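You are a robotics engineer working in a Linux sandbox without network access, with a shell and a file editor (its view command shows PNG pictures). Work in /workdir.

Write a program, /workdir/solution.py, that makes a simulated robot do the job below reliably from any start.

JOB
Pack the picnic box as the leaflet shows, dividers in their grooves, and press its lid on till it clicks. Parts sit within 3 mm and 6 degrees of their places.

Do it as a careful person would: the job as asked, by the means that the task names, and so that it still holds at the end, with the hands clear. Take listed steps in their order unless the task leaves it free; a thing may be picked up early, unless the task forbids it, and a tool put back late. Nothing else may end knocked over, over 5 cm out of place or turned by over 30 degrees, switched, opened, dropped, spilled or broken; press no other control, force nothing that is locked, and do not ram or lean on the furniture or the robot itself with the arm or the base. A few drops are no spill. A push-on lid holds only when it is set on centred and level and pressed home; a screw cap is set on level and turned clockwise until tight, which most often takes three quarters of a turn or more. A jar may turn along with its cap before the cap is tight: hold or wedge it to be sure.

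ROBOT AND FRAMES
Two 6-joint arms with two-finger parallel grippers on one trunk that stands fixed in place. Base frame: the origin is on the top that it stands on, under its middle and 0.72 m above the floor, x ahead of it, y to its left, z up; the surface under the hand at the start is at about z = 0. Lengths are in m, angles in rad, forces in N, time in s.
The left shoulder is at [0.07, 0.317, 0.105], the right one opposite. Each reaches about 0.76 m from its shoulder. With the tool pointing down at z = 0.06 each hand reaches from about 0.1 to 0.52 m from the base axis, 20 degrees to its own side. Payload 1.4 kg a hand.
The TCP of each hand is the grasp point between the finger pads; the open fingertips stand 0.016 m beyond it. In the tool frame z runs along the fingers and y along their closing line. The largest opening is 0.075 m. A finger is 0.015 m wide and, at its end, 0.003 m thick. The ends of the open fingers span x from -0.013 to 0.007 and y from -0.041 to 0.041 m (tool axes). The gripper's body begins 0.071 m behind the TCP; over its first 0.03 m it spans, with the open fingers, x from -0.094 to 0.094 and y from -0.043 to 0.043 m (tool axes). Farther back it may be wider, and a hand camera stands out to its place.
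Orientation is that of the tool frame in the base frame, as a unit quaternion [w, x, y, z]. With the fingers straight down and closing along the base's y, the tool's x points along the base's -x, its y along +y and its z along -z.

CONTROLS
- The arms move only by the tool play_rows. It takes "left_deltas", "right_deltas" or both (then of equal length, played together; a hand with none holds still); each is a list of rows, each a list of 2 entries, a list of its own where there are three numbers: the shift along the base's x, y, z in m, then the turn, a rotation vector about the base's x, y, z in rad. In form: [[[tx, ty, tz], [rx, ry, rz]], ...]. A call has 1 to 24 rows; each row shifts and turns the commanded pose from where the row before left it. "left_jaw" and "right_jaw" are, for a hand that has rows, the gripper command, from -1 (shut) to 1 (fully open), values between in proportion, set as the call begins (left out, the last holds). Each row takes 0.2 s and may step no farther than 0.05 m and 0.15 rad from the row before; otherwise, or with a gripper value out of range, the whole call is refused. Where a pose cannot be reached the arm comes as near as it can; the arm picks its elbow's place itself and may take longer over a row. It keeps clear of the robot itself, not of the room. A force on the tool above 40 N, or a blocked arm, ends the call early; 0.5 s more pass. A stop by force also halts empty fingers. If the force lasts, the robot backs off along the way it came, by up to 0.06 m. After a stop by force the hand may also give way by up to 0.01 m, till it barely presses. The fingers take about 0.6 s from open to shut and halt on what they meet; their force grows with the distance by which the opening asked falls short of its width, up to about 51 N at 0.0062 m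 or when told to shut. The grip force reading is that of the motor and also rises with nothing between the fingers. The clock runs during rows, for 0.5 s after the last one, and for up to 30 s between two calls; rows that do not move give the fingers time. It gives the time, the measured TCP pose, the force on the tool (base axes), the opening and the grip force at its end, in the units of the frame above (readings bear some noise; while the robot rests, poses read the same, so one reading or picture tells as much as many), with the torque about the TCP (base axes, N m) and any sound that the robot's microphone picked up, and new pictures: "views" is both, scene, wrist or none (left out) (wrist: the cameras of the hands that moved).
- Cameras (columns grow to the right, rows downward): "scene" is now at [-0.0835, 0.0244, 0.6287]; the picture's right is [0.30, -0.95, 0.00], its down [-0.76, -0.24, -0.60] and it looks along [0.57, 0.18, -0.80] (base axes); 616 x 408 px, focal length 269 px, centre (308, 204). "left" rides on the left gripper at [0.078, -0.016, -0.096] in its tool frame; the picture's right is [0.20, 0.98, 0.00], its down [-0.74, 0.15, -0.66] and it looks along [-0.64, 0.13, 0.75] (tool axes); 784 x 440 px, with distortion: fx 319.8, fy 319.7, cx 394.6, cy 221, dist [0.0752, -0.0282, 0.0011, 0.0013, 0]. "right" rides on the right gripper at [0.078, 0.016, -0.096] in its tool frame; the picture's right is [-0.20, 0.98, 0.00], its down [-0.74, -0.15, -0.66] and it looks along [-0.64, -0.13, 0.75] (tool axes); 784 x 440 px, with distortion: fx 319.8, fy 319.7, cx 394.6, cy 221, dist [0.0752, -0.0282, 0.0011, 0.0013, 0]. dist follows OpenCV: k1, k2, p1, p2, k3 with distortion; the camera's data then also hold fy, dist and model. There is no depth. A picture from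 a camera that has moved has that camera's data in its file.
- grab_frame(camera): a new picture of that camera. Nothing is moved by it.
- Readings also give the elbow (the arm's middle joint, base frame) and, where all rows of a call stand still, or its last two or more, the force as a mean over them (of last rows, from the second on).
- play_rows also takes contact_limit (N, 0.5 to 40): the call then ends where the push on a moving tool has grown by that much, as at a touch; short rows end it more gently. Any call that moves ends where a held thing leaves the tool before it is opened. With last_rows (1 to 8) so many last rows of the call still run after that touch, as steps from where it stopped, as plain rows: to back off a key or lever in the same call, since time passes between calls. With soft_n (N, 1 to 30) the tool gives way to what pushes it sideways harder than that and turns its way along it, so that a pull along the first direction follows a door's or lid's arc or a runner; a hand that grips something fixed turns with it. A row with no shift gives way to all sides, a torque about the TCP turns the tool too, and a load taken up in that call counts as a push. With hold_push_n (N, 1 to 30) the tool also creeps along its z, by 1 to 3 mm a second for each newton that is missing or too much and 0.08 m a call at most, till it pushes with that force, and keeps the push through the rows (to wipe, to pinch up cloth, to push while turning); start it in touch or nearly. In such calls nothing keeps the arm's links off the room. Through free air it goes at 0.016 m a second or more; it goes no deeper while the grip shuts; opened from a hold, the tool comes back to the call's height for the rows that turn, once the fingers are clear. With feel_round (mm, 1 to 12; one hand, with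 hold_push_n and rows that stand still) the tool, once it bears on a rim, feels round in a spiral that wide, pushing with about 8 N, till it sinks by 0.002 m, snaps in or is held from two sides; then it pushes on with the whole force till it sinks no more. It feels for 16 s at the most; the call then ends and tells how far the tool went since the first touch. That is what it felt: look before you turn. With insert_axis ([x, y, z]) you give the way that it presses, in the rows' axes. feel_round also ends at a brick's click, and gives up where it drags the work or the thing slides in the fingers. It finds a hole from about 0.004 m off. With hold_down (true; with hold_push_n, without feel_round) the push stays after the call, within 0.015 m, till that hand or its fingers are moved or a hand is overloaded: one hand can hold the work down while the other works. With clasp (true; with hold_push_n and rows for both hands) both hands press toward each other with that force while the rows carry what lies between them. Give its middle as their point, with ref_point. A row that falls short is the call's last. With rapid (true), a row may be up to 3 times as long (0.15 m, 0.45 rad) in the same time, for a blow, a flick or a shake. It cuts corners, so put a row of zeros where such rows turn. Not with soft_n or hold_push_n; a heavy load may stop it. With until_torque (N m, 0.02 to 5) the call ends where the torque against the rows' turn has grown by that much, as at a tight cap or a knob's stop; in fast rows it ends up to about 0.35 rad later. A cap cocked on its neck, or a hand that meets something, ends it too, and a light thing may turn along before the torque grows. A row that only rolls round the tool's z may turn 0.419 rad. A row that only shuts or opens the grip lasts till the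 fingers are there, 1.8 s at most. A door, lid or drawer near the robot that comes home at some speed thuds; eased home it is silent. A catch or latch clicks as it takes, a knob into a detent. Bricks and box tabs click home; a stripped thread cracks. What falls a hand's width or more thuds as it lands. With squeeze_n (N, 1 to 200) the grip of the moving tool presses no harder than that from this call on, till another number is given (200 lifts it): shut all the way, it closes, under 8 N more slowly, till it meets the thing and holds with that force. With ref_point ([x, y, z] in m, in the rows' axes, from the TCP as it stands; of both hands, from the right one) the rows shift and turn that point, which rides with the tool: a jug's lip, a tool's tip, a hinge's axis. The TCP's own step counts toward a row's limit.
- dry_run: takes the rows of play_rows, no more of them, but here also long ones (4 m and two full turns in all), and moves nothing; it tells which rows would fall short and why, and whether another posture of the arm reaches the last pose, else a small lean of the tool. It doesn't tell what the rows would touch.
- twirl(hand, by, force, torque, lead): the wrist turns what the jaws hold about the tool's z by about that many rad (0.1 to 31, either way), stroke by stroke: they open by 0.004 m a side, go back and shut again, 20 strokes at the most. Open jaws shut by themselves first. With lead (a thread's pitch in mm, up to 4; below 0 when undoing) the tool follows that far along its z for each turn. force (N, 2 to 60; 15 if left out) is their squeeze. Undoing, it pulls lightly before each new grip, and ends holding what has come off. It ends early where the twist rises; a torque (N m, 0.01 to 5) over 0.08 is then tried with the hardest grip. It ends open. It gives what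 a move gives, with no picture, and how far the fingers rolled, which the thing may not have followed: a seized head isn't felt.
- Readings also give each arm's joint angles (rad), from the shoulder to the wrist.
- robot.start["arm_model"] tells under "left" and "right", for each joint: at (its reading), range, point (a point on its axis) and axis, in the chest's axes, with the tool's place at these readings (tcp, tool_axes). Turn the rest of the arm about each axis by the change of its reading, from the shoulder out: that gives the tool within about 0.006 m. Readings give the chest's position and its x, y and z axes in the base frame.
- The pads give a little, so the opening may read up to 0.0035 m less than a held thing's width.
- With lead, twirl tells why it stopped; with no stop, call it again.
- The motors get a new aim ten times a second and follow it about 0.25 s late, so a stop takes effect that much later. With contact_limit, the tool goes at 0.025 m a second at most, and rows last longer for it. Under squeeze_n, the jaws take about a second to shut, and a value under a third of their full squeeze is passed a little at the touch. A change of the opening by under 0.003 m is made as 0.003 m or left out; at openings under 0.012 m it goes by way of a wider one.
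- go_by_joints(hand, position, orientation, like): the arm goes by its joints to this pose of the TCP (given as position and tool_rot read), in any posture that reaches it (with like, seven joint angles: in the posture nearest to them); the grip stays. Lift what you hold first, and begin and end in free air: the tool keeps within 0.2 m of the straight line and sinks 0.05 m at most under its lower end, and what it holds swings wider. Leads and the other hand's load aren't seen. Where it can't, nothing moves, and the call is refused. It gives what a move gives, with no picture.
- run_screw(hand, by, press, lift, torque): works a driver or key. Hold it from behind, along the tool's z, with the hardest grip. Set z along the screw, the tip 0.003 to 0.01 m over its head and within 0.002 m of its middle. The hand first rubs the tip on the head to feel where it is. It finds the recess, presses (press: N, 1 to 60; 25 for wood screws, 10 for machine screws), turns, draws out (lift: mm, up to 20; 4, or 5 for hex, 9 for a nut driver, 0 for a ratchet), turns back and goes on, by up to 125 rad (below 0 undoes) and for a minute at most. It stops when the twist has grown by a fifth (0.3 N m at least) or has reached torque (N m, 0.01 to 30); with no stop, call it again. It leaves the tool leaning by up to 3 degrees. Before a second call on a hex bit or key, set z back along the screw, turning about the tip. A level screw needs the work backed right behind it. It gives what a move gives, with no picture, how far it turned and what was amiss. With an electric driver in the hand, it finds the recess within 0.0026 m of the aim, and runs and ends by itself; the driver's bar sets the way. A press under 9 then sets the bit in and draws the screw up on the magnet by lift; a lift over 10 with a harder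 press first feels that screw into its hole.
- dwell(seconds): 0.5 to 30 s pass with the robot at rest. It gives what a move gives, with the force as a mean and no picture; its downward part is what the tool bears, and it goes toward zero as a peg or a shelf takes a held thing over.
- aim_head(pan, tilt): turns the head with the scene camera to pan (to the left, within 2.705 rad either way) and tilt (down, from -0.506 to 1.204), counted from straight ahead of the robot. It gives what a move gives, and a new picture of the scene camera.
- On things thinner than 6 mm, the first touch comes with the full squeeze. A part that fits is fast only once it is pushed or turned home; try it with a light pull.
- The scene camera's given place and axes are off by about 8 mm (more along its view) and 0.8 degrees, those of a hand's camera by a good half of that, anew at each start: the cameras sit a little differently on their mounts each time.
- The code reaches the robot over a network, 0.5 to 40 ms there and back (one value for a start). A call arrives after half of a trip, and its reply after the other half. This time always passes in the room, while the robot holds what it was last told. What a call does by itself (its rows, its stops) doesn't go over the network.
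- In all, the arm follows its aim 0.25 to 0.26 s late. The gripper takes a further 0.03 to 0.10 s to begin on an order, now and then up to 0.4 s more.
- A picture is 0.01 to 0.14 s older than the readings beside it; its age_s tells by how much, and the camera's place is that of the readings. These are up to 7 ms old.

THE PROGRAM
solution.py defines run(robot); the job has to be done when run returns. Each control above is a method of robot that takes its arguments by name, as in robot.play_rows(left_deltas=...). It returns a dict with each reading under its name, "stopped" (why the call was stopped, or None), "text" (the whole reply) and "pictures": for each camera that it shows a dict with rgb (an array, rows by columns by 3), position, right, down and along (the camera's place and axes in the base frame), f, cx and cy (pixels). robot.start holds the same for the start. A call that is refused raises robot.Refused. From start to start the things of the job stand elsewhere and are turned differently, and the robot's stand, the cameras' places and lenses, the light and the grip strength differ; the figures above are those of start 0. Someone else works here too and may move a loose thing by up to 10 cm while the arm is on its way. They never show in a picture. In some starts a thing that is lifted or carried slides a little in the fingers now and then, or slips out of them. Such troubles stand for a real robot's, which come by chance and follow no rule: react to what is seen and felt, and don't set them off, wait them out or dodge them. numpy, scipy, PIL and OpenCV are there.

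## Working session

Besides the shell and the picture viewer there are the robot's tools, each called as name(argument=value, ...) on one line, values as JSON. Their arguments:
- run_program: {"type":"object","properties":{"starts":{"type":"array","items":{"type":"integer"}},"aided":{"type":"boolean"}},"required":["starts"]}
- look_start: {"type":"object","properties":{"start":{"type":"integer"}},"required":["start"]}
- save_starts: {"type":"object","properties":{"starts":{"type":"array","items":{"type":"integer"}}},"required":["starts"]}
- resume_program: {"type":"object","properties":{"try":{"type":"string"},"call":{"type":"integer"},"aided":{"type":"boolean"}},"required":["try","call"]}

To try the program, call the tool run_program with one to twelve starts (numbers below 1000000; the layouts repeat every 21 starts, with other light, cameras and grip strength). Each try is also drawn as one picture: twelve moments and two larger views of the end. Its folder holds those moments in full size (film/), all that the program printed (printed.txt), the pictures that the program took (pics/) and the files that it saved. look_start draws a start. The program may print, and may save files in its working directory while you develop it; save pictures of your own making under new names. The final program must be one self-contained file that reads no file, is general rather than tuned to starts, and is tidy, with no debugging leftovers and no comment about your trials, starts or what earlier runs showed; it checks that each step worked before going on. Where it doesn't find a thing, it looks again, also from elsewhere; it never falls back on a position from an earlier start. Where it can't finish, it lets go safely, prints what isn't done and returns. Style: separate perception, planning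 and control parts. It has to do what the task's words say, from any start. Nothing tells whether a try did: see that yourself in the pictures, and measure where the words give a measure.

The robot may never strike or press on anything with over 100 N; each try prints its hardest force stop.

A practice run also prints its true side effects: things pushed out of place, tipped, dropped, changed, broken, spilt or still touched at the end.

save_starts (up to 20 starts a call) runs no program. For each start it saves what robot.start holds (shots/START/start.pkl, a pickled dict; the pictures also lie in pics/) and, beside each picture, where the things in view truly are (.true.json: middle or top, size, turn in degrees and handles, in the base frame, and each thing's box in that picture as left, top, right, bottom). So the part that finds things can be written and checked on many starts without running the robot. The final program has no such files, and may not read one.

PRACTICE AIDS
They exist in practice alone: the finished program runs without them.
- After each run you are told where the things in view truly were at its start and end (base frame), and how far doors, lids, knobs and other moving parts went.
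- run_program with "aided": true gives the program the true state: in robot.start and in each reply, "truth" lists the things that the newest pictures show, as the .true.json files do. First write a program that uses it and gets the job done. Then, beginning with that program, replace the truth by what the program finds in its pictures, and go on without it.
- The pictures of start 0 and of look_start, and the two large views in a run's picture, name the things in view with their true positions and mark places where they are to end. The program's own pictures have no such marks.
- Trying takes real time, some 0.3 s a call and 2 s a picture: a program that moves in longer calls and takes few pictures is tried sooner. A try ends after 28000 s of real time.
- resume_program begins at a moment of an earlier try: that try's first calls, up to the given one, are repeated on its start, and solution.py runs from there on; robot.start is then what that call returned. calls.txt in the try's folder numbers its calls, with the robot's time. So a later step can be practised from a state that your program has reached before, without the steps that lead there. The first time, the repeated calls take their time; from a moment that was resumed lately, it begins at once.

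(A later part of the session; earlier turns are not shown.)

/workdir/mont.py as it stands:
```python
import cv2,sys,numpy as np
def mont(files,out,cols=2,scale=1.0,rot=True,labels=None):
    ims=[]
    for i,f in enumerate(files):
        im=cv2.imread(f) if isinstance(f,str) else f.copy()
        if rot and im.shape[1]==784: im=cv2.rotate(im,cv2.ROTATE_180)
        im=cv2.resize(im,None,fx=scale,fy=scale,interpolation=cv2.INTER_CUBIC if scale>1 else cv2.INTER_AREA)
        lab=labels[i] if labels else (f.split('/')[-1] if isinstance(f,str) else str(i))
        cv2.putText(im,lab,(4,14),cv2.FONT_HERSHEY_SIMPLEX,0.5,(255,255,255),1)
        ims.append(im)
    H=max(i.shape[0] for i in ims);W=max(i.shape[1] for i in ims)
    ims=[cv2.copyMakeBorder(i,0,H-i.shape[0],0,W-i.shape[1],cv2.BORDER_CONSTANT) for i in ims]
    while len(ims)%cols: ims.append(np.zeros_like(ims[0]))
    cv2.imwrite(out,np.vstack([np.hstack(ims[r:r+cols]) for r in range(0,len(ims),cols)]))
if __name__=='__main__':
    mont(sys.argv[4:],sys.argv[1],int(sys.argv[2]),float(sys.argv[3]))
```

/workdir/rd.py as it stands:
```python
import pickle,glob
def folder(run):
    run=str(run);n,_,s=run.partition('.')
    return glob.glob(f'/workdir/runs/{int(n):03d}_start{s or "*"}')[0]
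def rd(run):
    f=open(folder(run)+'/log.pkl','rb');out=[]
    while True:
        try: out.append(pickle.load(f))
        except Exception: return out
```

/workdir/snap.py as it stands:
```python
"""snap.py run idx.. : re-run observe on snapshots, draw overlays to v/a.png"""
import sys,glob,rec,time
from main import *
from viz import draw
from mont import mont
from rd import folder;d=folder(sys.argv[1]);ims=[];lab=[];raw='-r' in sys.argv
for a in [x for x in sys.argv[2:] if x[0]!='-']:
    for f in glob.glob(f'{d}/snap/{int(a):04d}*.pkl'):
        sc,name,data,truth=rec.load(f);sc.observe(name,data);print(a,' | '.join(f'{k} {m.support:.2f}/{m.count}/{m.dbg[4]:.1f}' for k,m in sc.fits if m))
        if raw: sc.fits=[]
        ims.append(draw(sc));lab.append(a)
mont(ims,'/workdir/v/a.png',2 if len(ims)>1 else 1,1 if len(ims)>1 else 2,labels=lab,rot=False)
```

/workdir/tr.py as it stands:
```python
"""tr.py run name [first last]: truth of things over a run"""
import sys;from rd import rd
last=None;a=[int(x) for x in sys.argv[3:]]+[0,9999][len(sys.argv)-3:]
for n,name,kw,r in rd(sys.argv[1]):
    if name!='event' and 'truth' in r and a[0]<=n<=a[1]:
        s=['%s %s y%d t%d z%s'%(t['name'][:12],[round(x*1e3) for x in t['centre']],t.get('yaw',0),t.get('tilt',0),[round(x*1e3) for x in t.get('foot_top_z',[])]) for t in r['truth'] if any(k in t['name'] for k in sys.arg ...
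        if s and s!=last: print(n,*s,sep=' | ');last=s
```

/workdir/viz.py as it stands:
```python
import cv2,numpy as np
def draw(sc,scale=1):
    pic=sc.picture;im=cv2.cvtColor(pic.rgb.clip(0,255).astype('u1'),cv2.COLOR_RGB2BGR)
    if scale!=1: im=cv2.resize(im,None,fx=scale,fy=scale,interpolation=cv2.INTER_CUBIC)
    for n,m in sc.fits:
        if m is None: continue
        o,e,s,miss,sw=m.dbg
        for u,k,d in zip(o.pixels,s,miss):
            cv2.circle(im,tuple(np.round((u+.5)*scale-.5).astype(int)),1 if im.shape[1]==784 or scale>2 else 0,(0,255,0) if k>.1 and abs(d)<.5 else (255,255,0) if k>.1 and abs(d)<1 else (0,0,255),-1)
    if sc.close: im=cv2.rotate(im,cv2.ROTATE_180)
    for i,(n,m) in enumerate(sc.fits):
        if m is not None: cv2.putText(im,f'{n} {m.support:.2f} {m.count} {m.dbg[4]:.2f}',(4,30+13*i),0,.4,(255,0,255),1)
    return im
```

```bash
cd /workdir; cat src/f_control.py
```

```text
# ======================================================================================
# Control: moving an arm
# ======================================================================================

class Setback(Exception):
    """A step did not work out and has to be begun again."""


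class Arm:
    """Moves one hand, and passes on to the scene what the robot reports."""

    STRIDE, SWING, ROWS = 0.04, 0.14, 24
    STICTION = np.array([6, 7, 12, 10, 7, 6]) * 1e-3    # how far a joint's aim may stray before it follows
    SETTLING = (2.2, -1.6, 1.05, -0.5, 0)

    def __init__(self, robot, planner, hand):
        self.robot, self.planner, self.scene, self.hand = robot, planner, planner.scene, hand
        self.command, self.settled, self.reply = hand.reading, 1, {}

    def _length(self, step):
        return max(norm(step[:3]) / self.STRIDE, norm(step[3:]) / self.SWING)

    def play(self, *readings, still=0, opening=None, **options):
        """Lead the arm through readings, a row or more for each."""
        name, rows = self.hand.name, []
        for start, end in zip((self.command, *readings), readings):
            step = step_between(start, end)
            count = int(self._length(step)) + 1
            rows += [(step / count).reshape(2, 3).tolist()] * count
        rows += [[[0, 0, 0], [0, 0, 0]]] * still
        if opening is not None:
            options[name + "_jaw"] = float(np.clip(2 * opening / OPEN - 1, -1, 1))
        for first in range(0, len(rows), self.ROWS):
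            try:
                self.reply = self.robot.play_rows(**{name + "_deltas": rows[first:first + self.ROWS]}, **options)
            except self.robot.Refused as refusal:
                self.resume()
                raise Setback(str(refusal))
            self.scene.read(self.reply)
            short = any(key.startswith(name + " hand") for key in self.reply)
            if short and readings:
                self.planner.barred.append((self.hand, self.hand.truth(readings[-1])))
            if short or self.reply["stopped"]:
                log("STOP", self.reply["stopped"], [(k, v) for k, v in self.reply.items() if " hand" in k])  #DEV
                self.resume()
                raise Setback(self.reply["stopped"] or "the arm does not reach there")
        self.command = readings[-1] if readings else self.command

    def resume(self):
        """Go on from where the tool has got to."""
        self.command, self.settled = self.hand.reading, 0

    def _reading_for(self, pose):
        reading = self.hand.reading_for(pose)
        if self.hand.linkage.joints(reading)[2] < Linkage.BEND + 0.08:
            self.planner.barred.append((self.hand, pose))
            raise Setback("the arm would be overstretched")
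        return reading

    def _rocked(self, reading, amount):
        """A reading with every joint rocked a little, in the way that shifts the fingertips least."""
        linkage = self.hand.linkage
        joints = linkage.joints(reading)
        ways = np.array(list(itertools.product((1,), *[(1, -1)] * 4, (1,)))) * self.STICTION
        way = ways[norm((linkage.tool(joints + ways) - linkage.tool(joints))[:, :3, 3]).argmin()]
        rocked = (joints + amount * way).clip(np.minimum(linkage.LOW, joints), np.maximum(linkage.HIGH, joints))
        return linkage.tool(rocked) @ inverse(linkage.tool(joints)) @ reading

    def slide(self, pose, settle=True, **options):
        """Go straight to a true pose. Rocking the joints on the way keeps their friction from holding them back."""
        step = step_between(self.command, self._reading_for(pose))
        count = int(max(norm(step[:3]) / (9 * MM), norm(step[3:]) / 0.07)) + 1
        amounts = [1.6 * (-1) ** (count - k) for k in range(1, count)] + list(self.SETTLING if settle else [0])
        way = [self._rocked(stepped(self.command, step * min(k / count, 1)), a) for k, a in enumerate(amounts, 1)]
        self.play(*way, **options)
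        lag = step_between(self.command, self.hand.reading)
        log("   slide", lag * 1e3, self.hand.force)  #DEV
        if settle and (norm(lag[:3]) < 2.5 * MM or self.settled == 0):
            self.settled += 1
            self.command = stepped(self.command, lag / min(self.settled, 6))

    def miss(self, pose, lever=25 * MM):
        """How far the worst of the points within a lever's length of the pads is from where it should be."""
        step = step_between(self.hand.pose @ shift(*BITE), pose @ shift(*BITE))
        return max(norm(step[:3]), lever * norm(step[3:]))

    def steer(self, goal, tolerance, lever=25 * MM, rounds=3, watch=(), **options):
        """Slide to a goal, which each look refines, until the tool is seen within the tolerance of it."""
        for _ in range(rounds):
            self.slide(goal(), **options)
            self.look(*watch)
            log("   miss", step_between(self.hand.pose, goal()) * 1e3)  #DEV
            if self.miss(goal(), lever) < tolerance:
                return
        if self.miss(goal(), lever) > tolerance + 3 * MM:
            raise Setback("the hand does not get where it should")

    def lowest(self, pose):
        """The height of the lowest point of the gripper, or of what it holds, at a tool pose."""
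        return carry(pose, load_points(self.hand))[:, 2].min()

    def above(self, pose):
        return raised(self.hand, pose, max(self.planner.cruise() - self.lowest(pose), 0))

    def rise(self):
        if self.lowest(self.hand.pose) < self.planner.cruise() - 8 * MM:
            self.slide(self.above(self.hand.pose), settle=False)

    def travel(self, pose, opening=None):
        """Go over everything on the table to a true pose."""
        self.rise()
        way, kept = self.planner.route(self.hand, self.hand.reading, self._reading_for(pose)), [self.command]
        for reading, after in zip(way[1:], way[2:]):
            if self._length(step_between(kept[-1], after)) >= 1:
                kept.append(reading)
        self.play(*kept[1:], way[-1], still=1, opening=opening)
        log("   travel", step_between(self.hand.pose, pose) * 1e3)  #DEV

    def look(self, *watch):
        """Take a picture, which has to show the watched things."""
        self.scene.observe(self.hand.name, self.robot.grab_frame(camera=self.hand.name)["pictures"][self.hand.name])
        self.expect(*watch)

    def expect(self, *things):
        for thing in things:
            if not self.scene.shows(thing):
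                if thing is not self.hand.held:
                    self.scene.lose(thing)
                raise Setback("the %s is not where it was" % thing.kind.name)

    def grips(self, width, squeeze):
        """Shut the fingers; tells whether they have met something of about this width."""
        self.play(still=1, opening=0, squeeze_n=squeeze)
        log(" shut", self.hand.width * 1e3, width * 1e3, self.reply[self.hand.name + "_gripper_force"])  #DEV
        return 0.55 * width < self.hand.width < 1.2 * width + 3 * MM


# ======================================================================================
# Control: the job
# ======================================================================================

class Packer:
    """Packs the parts one by one, and checks each step by sight or touch."""

    ATTEMPTS = 12

    def __init__(self, robot):
        self.robot, self.scene = robot, Scene(robot.start)
        self.planner = Planner(self.scene)
        self.arms = {hand: Arm(robot, self.planner, hand) for hand in self.planner.hands}
        self.attempts, self.placings = Counter(), Counter()
        self.packed, self.reviewed, self.closed = set(), False, False
        self.move, self.unseen = None, 0
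        self.gaze = robot.start["head pan, tilt"]

    def run(self):
        self.scene.observe("scene", self.robot.start["pictures"]["scene"])
        self.finish()

    def finish(self):
        while (thing := self.upcoming()) and self.attempts[thing] < self.ATTEMPTS:
            checkpoint(self, thing)  #DEV
            self.attempts[thing] += 1
            try:
                self.advance(thing)
            except Setback as setback:
                print("Setback with the %s: %s" % (thing.kind.name, setback))
                log("SETBACK", setback)  #DEV
        self.withdraw()
        undone = [t.kind.name for t in self.scene.parts if t not in self.packed] + ["lid"] * (not self.closed)
        print("Not done: " + ", ".join(undone) if undone else "The box is packed and its lid has clicked home.")

    def leeway(self, thing):
        """The share of the tolerance that a part may use up: little at first, more once it has been set right."""
        return 0.95 if thing in self.packed else min(0.5 + 0.17 * self.placings[thing], 1.2)

    def upcoming(self):
        """The thing to deal with next; the box itself stands for a look at it from both sides."""
        scene = self.scene
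        held = [hand.held for hand in self.arms if hand.held]
        if held or self.closed:
            return held[0] if held else None
        if not self.attempts[scene.lid]:
            part = self.planner.next_part(self.leeway)
            self.packed.update(scene.parts[:scene.parts.index(part)] if part else scene.parts)
            if not scene.box.sure or not (part or self.reviewed):
                return scene.box
            if part:
                return part
        return scene.lid

    def advance(self, thing):
        """Bring a thing one stage nearer to where it belongs."""
        self.steady()
        if thing is self.scene.box:
            return self.review()
        self.reviewed = False
        self.locate(self.scene.box)
        if not isinstance(thing.parent, Hand):
            self.locate(thing)
            if thing.kind is LID and self.planner.misfit(thing) < 1.5:
                return self.press_home()
            if thing.kind is not LID and thing.parent and self.verified(thing):
                return
            self.packed.discard(thing)
            self.pick(thing)
        self.scene.focus, arm = thing, self.arms[thing.parent]
        if self.move.spot is not None or self.unseen > 1 or not self.planner.set_down(arm.hand, self.planner.delivery(thing), self.move.width):
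            self.set_aside(arm)
        elif thing.kind in DIVIDERS:
            self.insert(arm)
        elif thing.kind is LID:
            self.cover(arm)
        else:
            self.put(arm, lambda: self.planner.delivery(thing), self.scene.box)

    def steady(self):
        """Make sure that what should be in a hand still is, and that both hands are clear of the table's things."""
        for hand, arm in self.arms.items():
            if hand.held and not arm.grips(self.move.width, hand.held.kind.squeeze):
                print("The %s has slipped out of the fingers." % hand.held.kind.name)
                self.scene.lose(hand.held)
                arm.play(still=2, opening=OPEN / 2)
            arm.rise()

    def withdraw(self):
        """Set down whatever is still held, and draw both hands back."""
        for hand, arm in self.arms.items():
            for step in (self.steady, lambda: hand.held and self.set_aside(arm), lambda: hand.held and self.lower(arm),
                         lambda: arm.travel(self.planner.parking(hand))):
                with contextlib.suppress(Setback):
                    step()

    # ---- looking ----------------------------------------------------------------------

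    def overview(self, sideways=0.0, down=0.0):
        reply = self.robot.aim_head(pan=self.gaze[0] + sideways, tilt=min(self.gaze[1] + down, 1.2))
        self.scene.read(reply)
        self.scene.observe("scene", reply["pictures"]["scene"])

    def make_way(self, arm, point):
        """Draw the other arm back if it stands near a point."""
        for other in self.arms.values():
            if other is not arm and self.planner.crowds(other.hand, arm.hand, point):
                other.travel(self.planner.parking(other.hand))

    def inspect(self, point, across=np.zeros(3), distance=0.07):
        """Look at a point with the hand that reaches it best, across a direction if one is given."""
        hand, pose = self.planner.viewpoint(point, across, distance)
        arm = self.arms[hand]
        self.make_way(arm, point)
        arm.travel(pose, opening=None if hand.held or hand.width > 20 * MM else OPEN)
        arm.look()
        return arm

    def review(self):
        """Look at the box and what is in it from the long side and from the short side."""
        box = self.scene.box
        self.locate(box)
        for axis in (0, 1):
            self.inspect(box.middle, box.pose[:3, axis], 0.09)
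        self.reviewed = True

    def verified(self, thing):
        """Whether a part in the box is in its place; if that is in doubt, it is looked at from two sides."""
        for axis in (0, 1):
            if self.leeway(thing) < self.planner.misfit(thing) < 2:
                self.inspect(thing.middle, thing.pose[:3, axis] if thing.kind in DIVIDERS else self.scene.box.pose[:3, axis])
        return self.planner.misfit(thing) <= self.leeway(thing)

    def lookouts(self, thing):
        """Look ever more widely for a thing, pausing after each look."""
        yield
        if thing.parent:
            yield self.inspect(thing.middle, thing.pose[:3, 0])
        yield self.overview()
        if thing.known:
            yield self.inspect(thing.middle, distance=0.1)
        for hand, arm in self.arms.items():
            arm.travel(self.planner.parking(hand))
        for sideways, down in ((0, 0), (0.5, -0.15), (-0.6, 0), (0, 0.25)):
            yield self.overview(sideways, down)
        for point in self.planner.beats():
            yield self.inspect(point, distance=0.1)

    def locate(self, thing):
        """Find a thing and confirm it from close by."""
        self.scene.focus = thing
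        for _ in self.lookouts(thing):
            if not thing.lost and not thing.sure:
                count = self.scene.count
                for axis in (0, 1):
                    if not thing.sure:
                        self.inspect(thing.middle, np.zeros(3) if thing.kind.small and not axis else thing.pose[:3, axis])
                if thing.seen > count:
                    thing.sure = True
                else:
                    self.scene.refute(thing)
            if not thing.lost:
                return
        self.scene.phantoms.clear()
        self.attempts[thing] += self.ATTEMPTS // 3
        raise Setback("the %s is not to be found" % thing.kind.name)

    # ---- taking -----------------------------------------------------------------------

    def approach(self, thing):
        """Hover over a thing, ready for the best grip on it as it is seen from there."""
        move = self.planner.choose(thing)
        for _ in range(4):
            if move is None:
                break
            log("pick", thing.kind.name, move.hand.name, np.array(move.cost) * (1, 1e3), thing.middle * 1e3, "tilt %.0f" % (np.arccos(-(thing.pose @ move.tool)[2, 2]) / DEG), move.spot is None)  #DEV
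            arm = self.arms[move.hand]
            self.make_way(arm, thing.middle)
            arm.travel(arm.above(thing.pose @ move.tool), move.opening)
            arm.look(thing)
            move = self.planner.choose(thing, prefer=(move.hand, thing.pose @ move.tool))
            if move and move.hand is arm.hand and arm.miss(arm.above(thing.pose @ move.tool), 0.06) < 25 * MM:
                return arm, move
        self.planner.barred.clear()
        thing.sure = False
        raise Setback("no grip reaches it")

    def pick(self, thing):
        arm, move = self.approach(thing)
        height = carry(thing.pose, thing.kind.points)[:, 2].max() + 7 * MM - arm.lowest(thing.pose @ move.tool)
        arm.steer(lambda: raised(arm.hand, thing.pose @ move.tool, np.clip(height, 10 * MM, 40 * MM)), 3 * MM,
                  watch=[thing], opening=move.opening)
        arm.steer(lambda: thing.pose @ move.tool, 1.8 * MM)
        if not arm.grips(move.width, thing.kind.squeeze):
            arm.play(still=3, opening=move.opening)
            self.scene.lose(thing)
            raise Setback("the fingers did not close on it")
        self.scene.take(arm.hand, thing, inverse(move.tool), move.width)
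        self.move, self.unseen = move, 0
        arm.rise()

    # ---- setting down -----------------------------------------------------------------

    def bring(self, arm, target, parent):
        """Carry the held thing to above a target; gives a function for the tool's pose there, and the room it has."""
        thing, choice = arm.hand.held, self.planner.set_down(arm.hand, target(), self.move.width)
        if choice is None:
            raise Setback("it cannot be set down as it is held")

        def goal(offset=np.eye(4)):
            return target() @ choice[0] @ offset @ inverse(thing.local)

        log("bring room", choice[1] * 1e3)  #DEV
        self.make_way(arm, target()[:3, 3])
        arm.travel(arm.above(goal()))
        arm.look(*[parent] * bool(parent))
        if not self.scene.shows(thing) and self.unseen < 2:
            self.unseen += 1
            raise Setback("it is not seen in the fingers")
        return goal, choice[1]

    def release(self, arm, parent, opening):
        thing = arm.hand.held
        arm.play(still=2, opening=opening)
        self.scene.leave(arm.hand, parent, self.planner.place(thing)[2, 3] if parent else self.scene.level(thing.middle))
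        self.placings[thing] += parent is not None
        arm.rise()
        if thing.kind in DIVIDERS:
            arm = self.inspect(thing.middle, thing.pose[:3, 0])
        else:
            arm.look()
        arm.expect(thing)
        log("DONE", thing.kind.name, "%.2f" % self.planner.misfit(thing), self.planner.error(thing))  #DEV

    def put(self, arm, target, parent):
        goal, room = self.bring(arm, target, parent)
        if parent is None and not self.planner.vacant(arm.hand.held, target()):
            raise Setback("something lies on the spot")
        if parent:
            arm.steer(lambda: shift(z=35 * MM) @ goal(), 1.2 * MM, watch=[parent])
        arm.steer(goal, (1.2 if parent else 2.5) * MM, rounds=2)
        self.release(arm, parent, min(self.move.width + 2 * np.clip(room, 1.2 * MM, 6 * MM), OPEN))

    def set_aside(self, arm):
        """Set the held thing down on a free spot, to be taken again in a better grip."""
        spot, hand = self.move.spot, arm.hand
        if spot is None or not self.planner.vacant(hand.held, spot) or not self.planner.set_down(hand, spot, self.move.width):
            spot = self.move.spot = self.planner.refuge(hand, self.move.width)
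        if spot is None:
            raise Setback("there is no free spot for it")
        self.put(arm, lambda: spot, None)

    def lower(self, arm):
        """Lower the held thing where it is until it touches, and let go."""
        with contextlib.suppress(Setback):
            arm.slide(shift(z=-arm.lowest(arm.hand.pose)) @ arm.hand.pose, settle=False, contact_limit=4)
        self.release(arm, None, OPEN)

    def insert(self, arm):
        """Start the end that lies away from the camera, push it home along the box, then lower the other."""
        thing, box = arm.hand.held, self.scene.box
        goal, _ = self.bring(arm, lambda: self.planner.place(thing), box)
        half, near = thing.kind.half[0], np.sign(thing.local[0, 0])
        dip, clear = (8 * MM, 34 * MM) if thing.kind is LONG_DIVIDER else (0, 37 * MM)

        def stage(height, back, dip):
            pivot = shift(near * half)
            return lambda: goal(shift(near * back, 0, height) @ pivot @ turn(1, -near * dip / half / 2) @ inverse(pivot))

        arm.steer(stage(clear, 2 * MM, dip), 0.9 * MM, 1.5 * half, rounds=4, watch=[box, thing])
        arm.slide(stage(25 * MM, 2 * MM, dip)(), settle=False)
        self.scene.jostle()
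        arm.steer(stage(25 * MM, -0.8 * MM, dip), 1.2 * MM, half, rounds=2)
        for height, back in ((16 * MM, -0.5 * MM), (-0.5 * MM, 0)):
            arm.slide(stage(height, back, 0)())
            self.scene.jostle()
            arm.look()
            log("   in", "%.1f" % (height * 1e3), self.planner.error(thing))  #DEV
            if arm.hand.force[2] > 7:
                raise Setback("it has not found its grooves")
        self.release(arm, box, 15 * MM)

    def cover(self, arm):
        """Set the lid on, centred and level, and push it down."""
        lid, box = arm.hand.held, self.scene.box
        goal, _ = self.bring(arm, lambda: self.planner.place(lid), box)
        arm.steer(lambda: goal(shift(z=24 * MM)), 2 * MM, 0.1, watch=[box])
        arm.steer(lambda: goal(shift(z=9 * MM)), 1 * MM, 0.1)
        arm.slide(goal(shift(z=2 * MM)))
        arm.look()
        self.push(arm)
        self.release(arm, box, self.move.width + 16 * MM)

    def press_home(self):
        """Press with shut fingers on the handle of the lid, which lies on the box."""
        raise Setback("todo")

    def push(self, arm):
        arm.play(still=20, hold_push_n=28)
        log(arm.reply["text"], list(arm.reply))  #DEV
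        self.closed = "click" in arm.reply["text"]
        arm.resume()


def run(robot):
    Packer(robot).run()
```

```bash
cd /workdir; cat lg.sh; cat rec.py; cat solution.py; sh lg.sh 14 5 150 | head -90
```

```text
for r in /workdir/runs/0$1_start${2:-*}; do echo $r; grep -v -E "slide|travel| miss|look|bring| shut" $r/dev.txt | cut -c1-${3:-170}; done
"""dev recorder: logs calls, snapshots the scene before each observe, checkpoints the packer."""
import pickle,io,os,time,sys,numpy as np
import main as M,cv2
cv2.setNumThreads(1)
np.set_printoptions(linewidth=200,suppress=True,precision=1)
SHARED={n:v for n,v in vars(M).items() if isinstance(v,(M.Kind,M.Solid))}
for n,v in list(SHARED.items()):
    if isinstance(v,M.Kind):
        SHARED[n+'.solids']=v.solids
IDS={id(v):n for n,v in SHARED.items()}
class P(pickle.Pickler):
    def persistent_id(s,o):
        if id(o) in IDS: return IDS[id(o)]
        if isinstance(o,Rec): return 'robot'
        if isinstance(o,(M.Picture,M.Match)): return 'none'
class U(pickle.Unpickler):
    robot=None
    def persistent_load(s,k): return s.robot if k=='robot' else None if k=='none' else SHARED[k]
def save(o,f):
    with open(f,'wb') as h: P(h,4).dump(o)
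def load(f,robot=None):
    u=U(open(f,'rb'));u.robot=robot;o=u.load()
    sc=o[0] if isinstance(o,tuple) else o.scene
    for h in sc.hands.values(): h.solids=M.finger_solids(h.width)
    for t in sc.things:
        t.solids=t.kind.solids
        if isinstance(t.parent,M.Hand) and t.kind.small: t.squash(min(1,(t.parent.width+.0016)/(2*t.kind.solids[0].high[1])))
    return o
EVENTS=('take','leave','jostle','lose','refute')
class Rec:
    def __init__(s,robot,n=0):
        s.r=robot;s.start=robot.start;s.Refused=robot.Refused;s.n=n;s.clock=0;s.depth=0;os.makedirs('snap',exist_ok=True);s.f=open('log.pkl','wb');s.truth=robot.start.get('truth');s.keep('start',{},robot.start)
    def keep(s,name,kw,r):
        q={k:v for k,v in r.items() if k!='pictures'};pickle.dump((s.n,name,kw,q),s.f);s.f.flush();s.clock=r.get('clock',s.clock);s.truth=r.get('truth',s.truth)
    def __getattr__(s,name):
        def call(**kw):
            r=getattr(s.r,name)(**kw);s.n+=1;s.keep(name,kw,r);return r
        return call
def install(rec):
    out=open('dev.txt','w');t0=time.time()
    def log(*a): print(f'{rec.n:4d} {rec.clock:6.1f} {time.time()-t0:5.0f}',*a,file=out,flush=True)
    M.log=log
    obs=M.Scene.observe
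    def observe(sc,name,data):
        save((sc,name,data,rec.truth),f'snap/{rec.n:04d}{name[0]}.pkl');t=time.process_time();obs(sc,name,data)
        log('  look',name,f'{time.process_time()-t:.1f}s',' | '.join(f'{k[:16]} {m.support:.2f}/{m.count}' if m else k for k,m in sc.fits if m or k=='WIDE'))
    M.Scene.observe=observe
    for nm in EVENTS:
        def wrap(nm,f):
            def g(sc,*a):
                rec.depth+=1
                if rec.depth==1: pickle.dump((rec.n,'event',nm,[('T',sc.things.index(x)) if isinstance(x,M.Thing) else ('H',x.name) if isinstance(x,M.Hand) else ('V',x) for x in a]),rec.f)
                try: return f(sc,*a)
                finally: rec.depth-=1
            return g
        if hasattr(M.Scene,nm): setattr(M.Scene,nm,wrap(nm,getattr(M.Scene,nm)))
    def checkpoint(pk,thing):
        log('=== ',thing.kind.name);save(pk,f'snap/cp{rec.n:04d}.pkl')
    M.checkpoint=checkpoint
    return log
def run(robot,resume=None):
    rec=Rec(robot,int(resume[-8:-4]) if resume else 0);log=install(rec)
    try:
        if resume:
            pk=load(resume,rec);pk.finish()
        else: M.run(rec)
    finally: log('end')
import sys,os
sys.path.insert(0,'/workdir')
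import rec,main as M
ALL='long divider,short divider,roll,blue cup,red cup,pink cake,green cake,omelette,bottle'
SKIP={10:ALL,17:ALL,5:'roll',3:'roll,long divider,short divider',4:'roll,blue cup,red cup,pink cake,green cake',9:'long divider,short divider,roll'}
def run(robot):
    skip=SKIP.get(int(os.getcwd().split('start')[-1]),'').split(',');mf=M.Planner.misfit
    M.Planner.misfit=lambda s,t:0 if t.kind.name in skip else mf(s,t)
    M.Packer.ATTEMPTS=5
    rec.run(robot)
/workdir/runs/014_start5
   0    0.0    11 ===  box
   6   14.1    32 ===  long divider
   6   14.1    32 pick long divider right [0.4 7.4] [ 462.6 -336.9   25.7] tilt 2 True
  29   40.1    97    in 16.0 [-0.3  0.2 16.2  0.2 -0.  -0.2]
  31   42.4   104    in -0.5 [-1.1 -0.1 -0.3  0.  -0.2 -0.1]
  35   49.0   114 DONE long divider 0.35 [-0.6  0.9  0.   0.5  0.3  0.2]
  35   49.0   114 ===  short divider
  35   49.0   114 pick short divider right [0.3 5.1] [ 421.5 -339.1   23.8] tilt 2 True
  56   80.9   195    in 16.0 [-0.2 -0.3 14.   0.1  0.3  0.1]
  58   83.7   205    in -0.5 [-0.6 -0.3  5.8  0.  -0.   0.1]
  58   83.7   205 SETBACK it has not found its grooves
  58   83.7   205 ===  short divider
  71  100.4   264    in 16.0 [ 0.6 -0.4 15.   0.3 -0.1 -0. ]
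  73  103.3   274    in -0.5 [-0.7 -0.2  5.1  0.  -0.2  0.1]
  73  103.3   274 SETBACK it has not found its grooves
  73  103.3   274 ===  short divider
  86  119.8   330    in 16.0 [ 0.3  0.  17.1  0.2  0.   0.2]
  88  122.3   340    in -0.5 [-0.5  0.1  5.2  0.1 -0.4  0.1]
  88  122.3   340 SETBACK it has not found its grooves
  88  122.3   340 ===  short divider
 105  143.2   406    in 16.0 [ 0.8 -0.4 15.6 -0.2  0.1  0. ]
 107  146.2   416    in -0.5 [-1.  -0.4  6.3  0.4  0.2  0. ]
 107  146.2   416 SETBACK it has not found its grooves
 107  146.2   416 ===  short divider
 118  160.0   463    in 16.0 [ 0.5 -0.1 17.   0.  -0.1  0.1]
 120  162.4   473    in -0.5 [-0.7 -0.2  5.9  0.2 -0.5 -0.2]
 120  162.4   473 SETBACK it has not found its grooves
 131  177.6   506 STOP stopped in row 1 (right hand): the force on the tool changed by as much as was asked; the commanded pose now lies on the row's 
 136  186.5   519 DONE short divider inf [-57.6 184.8  -2.6   0.8   0.2 -61. ]
 137  188.8   521 end
```

View /workdir/start0/pics/000_scene.png

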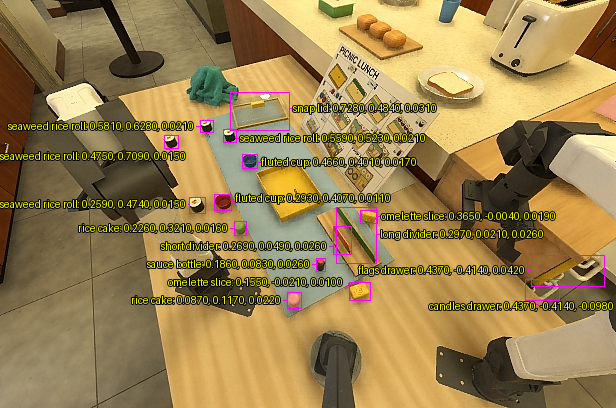

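```bash
cd /workdir; sed -n '/  35   49.0   114 ===/,/  58   83.7   205 SETBACK/p' runs/014_start5/dev.txt | cut -c1-190 | tail -32; python3 tr.py 14.5 "short div,picnic box,long div" 45 60; python3 snap.py 14.5 56 58
```

```text
  37   53.0   120   look right 0.4s mat 1.00/114 | box 0.97/66 | WIDE | short divider 0.93/59 | omelette 0.93/59 | bottle 0.97/75 | pink cake found  0.70/47
  38   55.4   122    slide [-0.2 -0.8  0.6 -1.5 -0.4 -0.6] [-0.4  0.6  0.3]
  39   55.4   125   look right 1.3s mat 1.00/116 | box 0.77/77 | short divider 0.82/94 | omelette 0.78/64 | bottle 0.98/92 | pink cake found  0.78/41
  39   55.4   125    miss [  0.2  -1.8   5.6 -43.   18.9  -1.9]
  40   58.2   128    slide [-0.6 -0.2 -0.4  1.2 -1.5  1.9] [ 0.2 -0.5  0.8]
  41   58.2   130   look right 1.2s mat 1.00/122 | box 0.79/73 | short divider 0.79/99 | pink cake 0.70/46 | omelette 0.75/61 | bottle 0.99/86 | green cake found 0.83/29
  41   58.2   130    miss [ 0.7 -0.8  1.7  5.7 13.2 -1.1]
  42   61.4   133    slide [-0.  -0.4 -0.2 -0.1  1.  -0.7] [-0.3  0.4 -1.5]
  43   61.4   135   look right 0.4s mat 1.00/111 | box 0.98/45 | short divider 0.81/102 | pink cake 0.81/32 | omelette 0.86/69 | bottle 0.96/106
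  43   61.4   135    miss [ 0.  -0.9  1.1 -2.2  4.  -1.1]
  44   62.9   138  shut 2.0 2.8 52.0
  45   64.8   142    slide [-0.4  0.1 -1.5  4.3  1.3 -1.6] [-0.5 -1.2 -1.2]
  45   64.8   142 bring room 10.0
  46   68.4   150    travel [-1.   2.4 -0.7  2.   2.1 -5.9]
  47   68.4   153   look right 1.2s mat 1.00/119 | box 0.71/224 | long divider 0.82/141 | WIDE | short divider 0.83/66 | omelette 0.96/53
  48   71.5   159    slide [-0.1  0.1 -0.1 -0.8 -5.9 -1. ] [-1.9 -1.2 -1. ]
  49   71.5   162   look right 1.4s mat 1.00/109 | box 0.69/254 | long divider 0.84/131 | short divider 0.82/66 | omelette 0.96/57
  49   71.5   162    miss [-0.6 -0.3  0.1  1.6  2.3  1.7]
  50   73.9   167    slide [ 0.  -0.1  1.1  2.2 -0.4 -3.9] [-0.8 -0.1  0.8]
  51   75.4   172    slide [ 0.  -0.9 -0.8  2.   2.4  0.1] [-0.5  0.5 -1.7]
  52   75.4   174   look right 1.2s mat 0.98/109 | box 0.73/264 | long divider 0.88/134 | short divider 0.86/65 | omelette 0.97/61
  52   75.4   174    miss [-0.   0.7  1.5  0.4 -0.2 -1.7]
  53   78.1   181    slide [ 0.5  0.1  0.7 -0.3 -3.8  1.7] [-0.9 -0.5  0.2]
  54   78.1   184   look right 1.1s mat 0.99/109 | box 0.75/260 | long divider 0.85/136 | short divider 0.82/65 | omelette 0.97/61
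  54   78.1   184    miss [-0.7  0.1 -1.1 -0.9  4.3 -1.6]
  55   80.9   192    slide [-0.2 -0.4 -1.6  0.9  5.6 -0.4] [0.7 0.6 0.1]
  56   80.9   195   look right 1.0s mat 1.00/108 | box 0.79/285 | long divider 0.87/134 | short divider 0.86/59 | omelette 0.98/53
  56   80.9   195    in 16.0 [-0.2 -0.3 14.   0.1  0.3  0.1]
  57   83.7   203    slide [-0.5 -0.3  4.9  1.8  0.1 -1.8] [ 1.4  0.  12.4]
  58   83.7   205   look right 0.8s mat 0.97/64 | box 0.86/295 | long divider 0.88/130 | short divider 0.84/56 | omelette 0.92/48
  58   83.7   205    in -0.5 [-0.6 -0.3  5.8  0.  -0.   0.1]
  58   83.7   205 SETBACK it has not found its grooves
45 | long divider [377, -101, 27] y-89 t0 z[10, 44] | short divide [404, -325, 80] y-91 t1 z[63, 97] | picnic box [359, -102, 19] y-89 t0 z[6, 32]
46 | long divider [377, -101, 27] y-89 t0 z[10, 44] | short divide [341, -122, 79] y-179 t4 z[60, 99] | picnic box [359, -102, 19] y-89 t0 z[6, 32]
48 | long divider [377, -101, 27] y-89 t0 z[10, 44] | short divide [334, -119, 58] y-179 t2 z[40, 77] | picnic box [359, -102, 19] y-89 t0 z[6, 32]
50 | long divider [377, -101, 27] y-89 t0 z[10, 44] | short divide [333, -119, 48] y-179 t2 z[29, 66] | picnic box [359, -102, 19] y-89 t0 z[6, 32]
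51 | long divider [377, -101, 27] y-89 t0 z[10, 44] | short divide [335, -119, 46] y-179 t2 z[27, 64] | picnic box [359, -102, 19] y-89 t0 z[6, 32]
53 | long divider [378, -101, 27] y-89 t3 z[10, 44] | short divide [337, -118, 48] y-179 t2 z[30, 67] | picnic box [359, -102, 19] y-89 t0 z[6, 32]
55 | long divider [377, -101, 27] y-89 t0 z[10, 44] | short divide [335, -118, 36] y-179 t2 z[18, 55] | picnic box [359, -102, 19] y-89 t0 z[6, 32]
57 | long divider [377, -101, 27] y-89 t0 z[10, 44] | short divide [334, -118, 28] y-179 t2 z[10, 46] | picnic box [358, -102, 19] y-89 t0 z[6, 32]
60 | long divider [377, -101, 27] y-89 t0 z[10, 44] | short divide [336, -119, 77] y-179 t2 z[59, 96] | picnic box [358, -102, 19] y-89 t0 z[6, 32]
56 mat 1.00/108/0.0 | box 0.79/285/-0.1 | long divider 0.87/134/-0.2 | short divider 0.86/59/0.1 | omelette 0.98/53/-0.2
58 mat 0.97/64/-0.1 | box 0.86/295/-0.1 | long divider 0.88/130/-0.1 | short divider 0.84/56/-0.0 | omelette 0.92/48/-0.1
```

View /workdir/v/a.png

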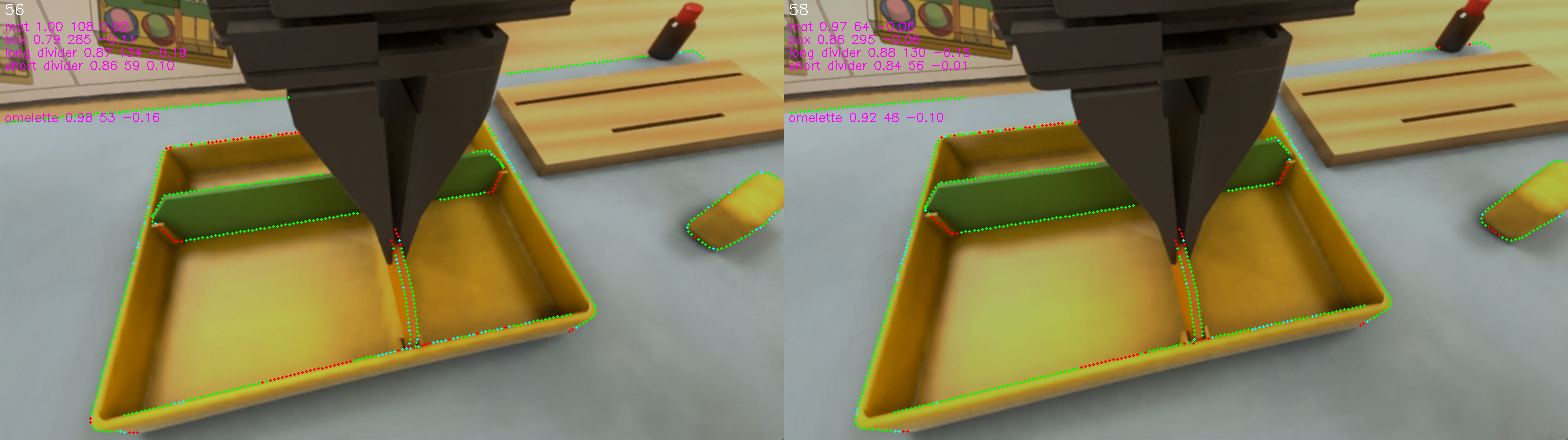

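```bash
cd /workdir; cat replay.py; cat rv.py; python3 tr.py 14.5 "short div" 30 46; python3 snap.py 14.5 37 39 43 47
```

```text
"""replay.py run [first last] : rerun the perception over a run's log"""
import sys,glob,time,pickle,rec
import main as M
from main import *
from rd import rd
def replay(run,last=9999):
    from rd import folder;d=folder(run);L=rd(run);sc=None
    def look(n):
        for f in glob.glob(f'{d}/snap/{n:04d}?.pkl'):
            yield rec.load(f)
    for n,name,kw,r in L:
        if n>last: return
        if name=='event':
            getattr(sc,kw)(*[sc.things[v] if k=='T' else sc.hands[v] if k=='H' else v for k,v in r]);continue
        if name=='start':
            s=int(d.split('start')[-1]);old,nm,data,tr=next(look(0));st=dict(r);st['pictures']={}
            for h in HANDS:
                P=old.hands[h].reading@old.hands[h].camera.base;st['pictures'][h]=dict(right=P[:3,0],down=P[:3,1],along=P[:3,2],position=P[:3,3])
            sc=Scene(st)
        elif name!='grab_frame': sc.read(r)
        for old,nm,data,truth in look(n):
            sc.focus=None if old.focus is None else sc.things[old.things.index(old.focus)]
            sc.parts[:]=[sc.things[old.things.index(t)] for t in old.parts]
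            t=time.time();sc.observe(nm,data);sc.dt=time.time()-t;yield n,nm,sc,truth
def short(k): return k if k=='WIDE' else ''.join(w[0] for w in k.split()[:2]).upper()+'*'*('found' in k) if ' ' in k.split(' found')[0] else k.split()[0][:3]+'*'*('found' in k)
if __name__=='__main__':
    a=[int(x) for x in sys.argv[2:]]+[0,9999][len(sys.argv)-2:]
    for n,nm,sc,truth in replay(sys.argv[1],a[1]):
        if n>=a[0]: print(n,nm[0],f'{sc.dt:.1f}',' '.join(f'{short(k)} {m.support*100:.0f}' if m else k for k,m in sc.fits if m or k=='WIDE'),flush=True)
"""rv.py run idx.. : replay with current code and draw overlays to v/a.png"""
import sys
from replay import *
from viz import draw
from mont import mont
lv=Scene.leave;Scene.leave=lambda s,h,p,l=0.010:lv(s,h,p,l)
ids=[int(a) for a in sys.argv[2:]];ims=[];lab=[]
for n,nm,sc,truth in replay(sys.argv[1],max(ids)):
    if n in ids: ims.append(draw(sc));lab.append(str(n))
mont(ims,'/workdir/v/a.png',2 if len(ims)>1 else 1,1 if len(ims)>1 else 2,labels=lab,rot=False)
30 | short divide [405, -325, 26] y-90 t0 z[9, 43]
44 | short divide [405, -325, 26] y-90 t0 z[9, 44]
45 | short divide [404, -325, 80] y-91 t1 z[63, 97]
46 | short divide [341, -122, 79] y-179 t4 z[60, 99]
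37 mat 1.00/114/-0.0 | box 0.97/66/0.0 | short divider 0.93/59/0.1 | omelette 0.93/59/-0.3 | bottle 0.97/75/0.1 | pink cake found 1.33 0.70/47/-0.0
39 mat 1.00/116/-0.0 | box 0.77/77/-0.1 | short divider 0.82/94/0.2 | omelette 0.78/64/-0.1 | bottle 0.98/92/0.2 | pink cake found 1.53 0.78/41/-0.1
43 mat 1.00/111/0.0 | box 0.98/45/0.0 | short divider 0.81/102/0.1 | pink cake 0.81/32/-0.2 | omelette 0.86/69/-0.3 | bottle 0.96/106/0.2
47 mat 1.00/119/0.0 | box 0.71/224/-0.3 | long divider 0.82/141/-0.0 | short divider 0.83/66/0.1 | omelette 0.96/53/-0.2
```

View /workdir/v/a.png

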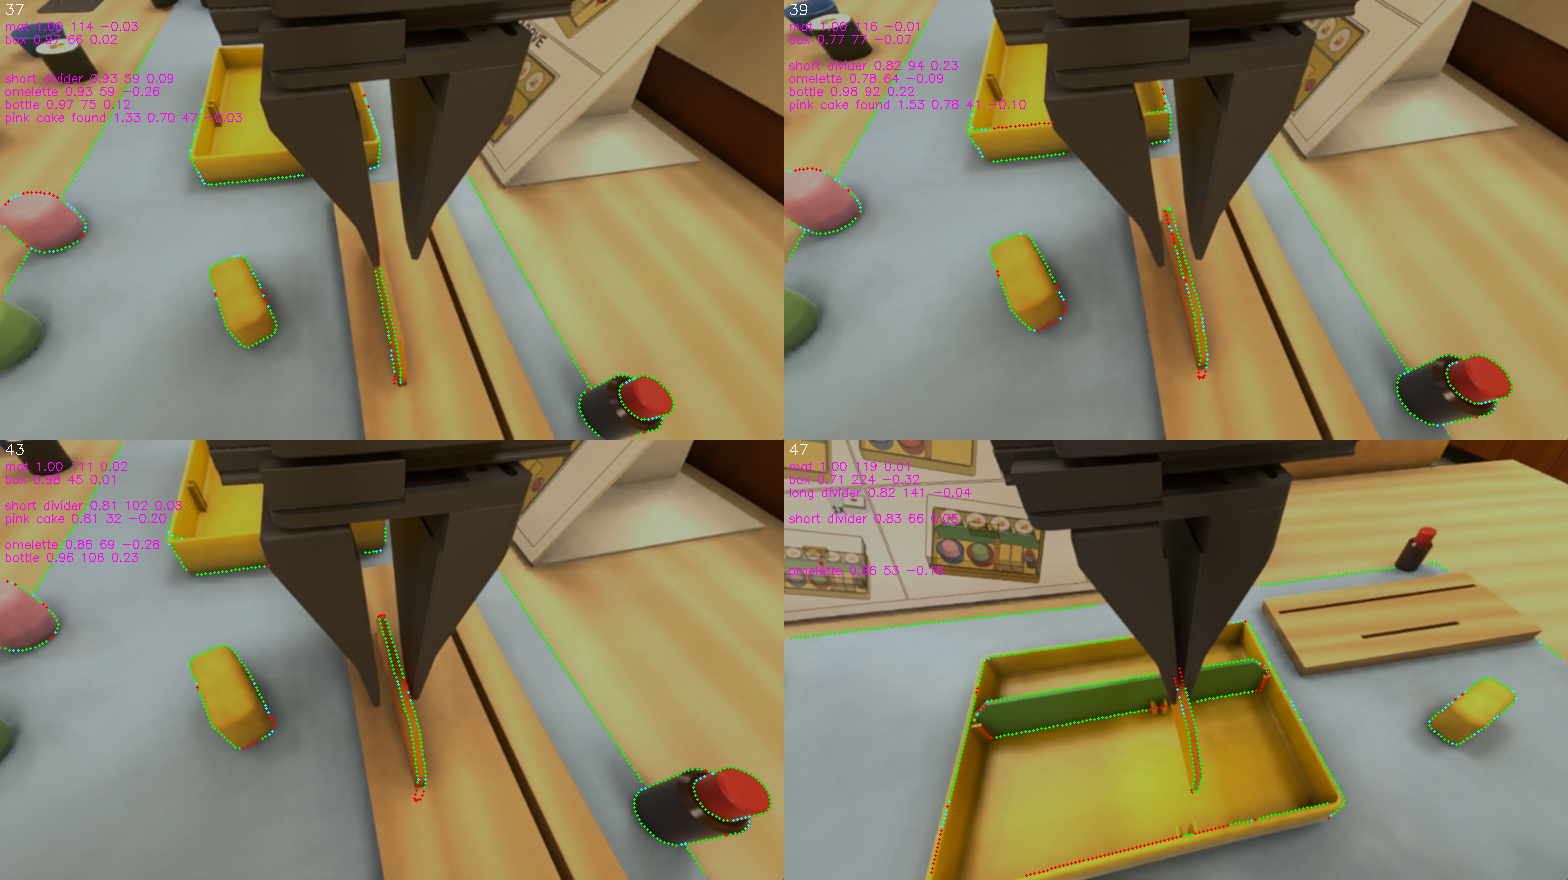

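```bash
cd /workdir; sed -n '/=== *omelette/,$p' runs/014_start4/dev.txt | grep -v -E "slide|travel" | cut -c1-200 | sed 's/mat [0-9./]* | //; s/long divider/LD/; s/short divider/SD/' | head -60
```

```text
  63  103.1   228 ===  omelette
  63  103.1   228 pick omelette left [0.6 9.1] [249.5 165.1  19.7] tilt 15 True
  65  106.5   235   look left 0.5s fingers 0.95/163 | box 0.90/147 | LD 0.70/20 | SD 0.76/33 | red cup 0.82/17 | omelette 0.98/55 | omelette 0.97/30
  67  108.9   240   look left 0.4s fingers 0.91/162 | box 0.91/140 | LD 0.63/27 | SD 0.94/36 | omelette 0.97/63 | omelette 1.00/47
  67  108.9   240    miss [ 0.2 -0.1 -0.2 -3.6  2.   2.8]
  69  111.3   245   look left 0.4s fingers 0.91/163 | box 0.88/127 | LD 0.84/19 | SD 0.91/46 | omelette 0.99/75 | omelette 0.98/49
  69  111.3   245    miss [-0.2 -0.9 -0.  -3.   2.9  2.8]
  70  113.7   249  shut 36.8 42.2 4.9
  71  115.8   255 bring room 6.692786699282761
  73  120.3   268   look left 0.2s fingers 0.93/136 | box 1.00/137 | LD 0.79/102 | SD 0.89/84 | red cup 0.83/35 | omelette 0.75/56
  75  122.5   274   look left 0.2s fingers 0.92/138 | box 0.97/144 | LD 0.90/110 | SD 0.86/93 | omelette 0.75/57
  75  122.5   274    miss [-0.6 -1.1 -0.4 -2.6  1.5 -0.8]
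  77  124.3   279   look left 0.3s fingers 0.92/138 | box 0.99/144 | LD 0.89/110 | SD 0.84/93 | omelette 0.75/57
  77  124.3   279    miss [ 0.1 -0.6 -0.   2.4  1.3 -2.7]
  79  126.7   288   look left 0.3s fingers 0.95/132 | box 0.98/164 | LD 1.00/64 | SD 0.85/116 | WIDE | omelette 0.81/26
  79  126.7   288    miss [  0.9   1.    2.8 -14.9  18.4  -1.2]
  81  128.6   294   look left 0.4s fingers 0.96/137 | box 0.96/161 | LD 1.00/64 | SD 0.84/115 | omelette 0.79/28
  81  128.6   294    miss [ 0.4  0.7  0.4  1.6  0.3 -0.2]
  84  131.8   302   look left 0.3s fingers 0.93/163 | box 0.99/136 | LD 0.95/93 | SD 0.84/88 | red cup 0.78/23 | omelette 0.89/38
  84  131.8   302 DONE omelette 0.05 [-0.1  0.1 -0.   0.1 -0.1  0. ]
  84  131.8   302 ===  omelette
  84  131.8   302 pick omelette right [1.6 4.9] [319.  -35.7  18.6] tilt 41 True
  87  139.6   318   look right 0.9s fingers 0.82/169 | box 0.76/107 | LD 0.28/29 | omelette 0.92/73
  89  142.8   324   look right 0.7s fingers 0.92/171 | box 0.73/94 | LD 0.68/25 | omelette 0.85/81
  89  142.8   324    miss [-0.8  1.   1.  -1.9  0.4  3.3]
  91  145.8   330   look right 0.4s fingers 0.96/169 | box 0.70/64 | LD 0.52/23 | omelette 0.85/84
  91  145.8   330    miss [-0.1  0.8  1.3  0.4 -1.  -1. ]
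  92  147.7   333  shut 37.6 42.2 3.6
  93  149.8   338 bring room 5.865952365465029
  95  152.5   346   look right 0.8s fingers 0.90/132 | WIDE | box 0.83/223 | LD 0.89/62 | SD 0.52/56 | red cup 0.94/65 | omelette 0.75/65 | omelette 0.64/61
  97  155.2   355   look right 0.8s fingers 0.85/135 | box 0.77/264 | LD 0.95/58 | SD 0.52/52 | red cup 0.93/54 | WIDE | omelette 0.85/46 | omelette 0.62/61
  97  155.2   355    miss [-0.2  0.3 -1.2  6.8 -5.9  1.9]
  99  157.6   363   look right 0.8s fingers 0.84/137 | box 0.85/284 | LD 0.96/53 | SD 0.48/46 | red cup 0.92/59 | omelette 0.78/37 | omelette 0.47/60
  99  157.6   363    miss [ 2.2  1.4  4.2  0.1 -3.4 -1.3]
 101  159.9   370   look right 0.9s fingers 0.85/135 | box 0.88/280 | LD 0.98/54 | SD 0.46/46 | red cup 0.90/51 | omelette 0.73/41 | omelette 0.53/60
 101  159.9   370    miss [ 0.   1.2  4.   1.3 -2.2  0.2]
 103  163.0   379   look right 1.3s fingers 0.86/132 | box 0.84/314 | LD 0.78/36 | SD 0.40/47 | red cup 0.85/39 | omelette 0.00/19 | omelette 0.58/26
 103  163.0   379    miss [-0.2 -2.2 -1.5 -0.2 -0.3 -1.3]
 105  165.9   389   look right 1.2s fingers 0.85/130 | box 0.88/295 | LD 0.32/31 | SD 0.61/31 | red cup 0.88/41 | omelette 0.00/19 | omelette 0.30/23
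 105  165.9   389    miss [ 1.6 -1.1  0.1 -0.7 -2.4 -2.8]
 108  170.0   399   look right 1.2s fingers 0.93/168 | box 0.82/254 | LD 0.65/84 | SD 0.42/65 | red cup 0.92/65 | WIDE | omelette 0.96/27 | omelette 0.86/51
 108  170.0   399 DONE omelette 0.72 [ 0.5 -2.1  0.1 -0.1 -0.   0.3]
 108  170.0   399 ===  omelette
 111  178.2   413   look left 0.6s fingers 0.95/163 | box 0.90/177 | LD 0.89/84 | SD 0.67/69 | omelette 0.95/37 | omelette 0.76/50 | blue cup found 1 0.90/39
 113  181.7   419   look left 0.4s fingers 0.96/163 | box 0.97/192 | LD 0.83/66 | SD 0.87/46 | omelette 0.68/31 | omelette 0.62/52
 113  181.7   419 pick omelette left [0.5 4.1] [327.2 219.1  24.4] tilt 10 True
 115  183.3   424   look left 0.4s fingers 0.93/165 | box 0.98/200 | LD 0.91/81 | SD 0.72/54 | red cup 0.83/69 | pink cake 0.48/21 | omelette 0.80/35 | omelette 0.6
 117  185.8   430   look left 0.4s fingers 0.93/165 | box 0.98/227 | LD 0.85/75 | SD 0.89/36 | red cup 0.81/72 | omelette 0.86/37 | omelette 0.63/71
 117  185.8   430    miss [ 0.   0.3 -0.2  2.8 -3.5  1.2]
 119  188.1   435   look left 0.3s fingers 0.93/162 | box 0.98/250 | LD 0.90/68 | SD 0.84/32 | red cup 0.81/77 | omelette 0.87/39 | omelette 0.67/79
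 119  188.1   435    miss [-0.8 -0.3 -0.   0.2 -2.5 -2. ]
 120  190.3   441  shut 37.6 42.2 18.2
 121  192.8   447 bring room 4.625915751609344
 123  193.7   452   look left 0.4s fingers 0.89/142 | box 0.99/169 | LD 0.99/94 | SD 0.57/35 | red cup 0.83/66 | WIDE | pink cake 0.83/24 | omelette 0.00/33 | omele
 123  193.7   452 SETBACK it is not seen in the fingers
 123  193.7   452 ===  omelette
 124  194.9   454  shut 35.6 42.2 7.6
 124  194.9   454 bring room 4.618977946157685
 126  195.9   458   look left 0.4s fingers 0.88/142 | box 0.98/170 | LD 0.95/94 | SD 0.51/35 | red cup 0.86/66 | pink cake 0.79/24 | omelette 0.00/33 | omelette 0.3
 126  195.9   458 SETBACK it is not seen in the fingers
```

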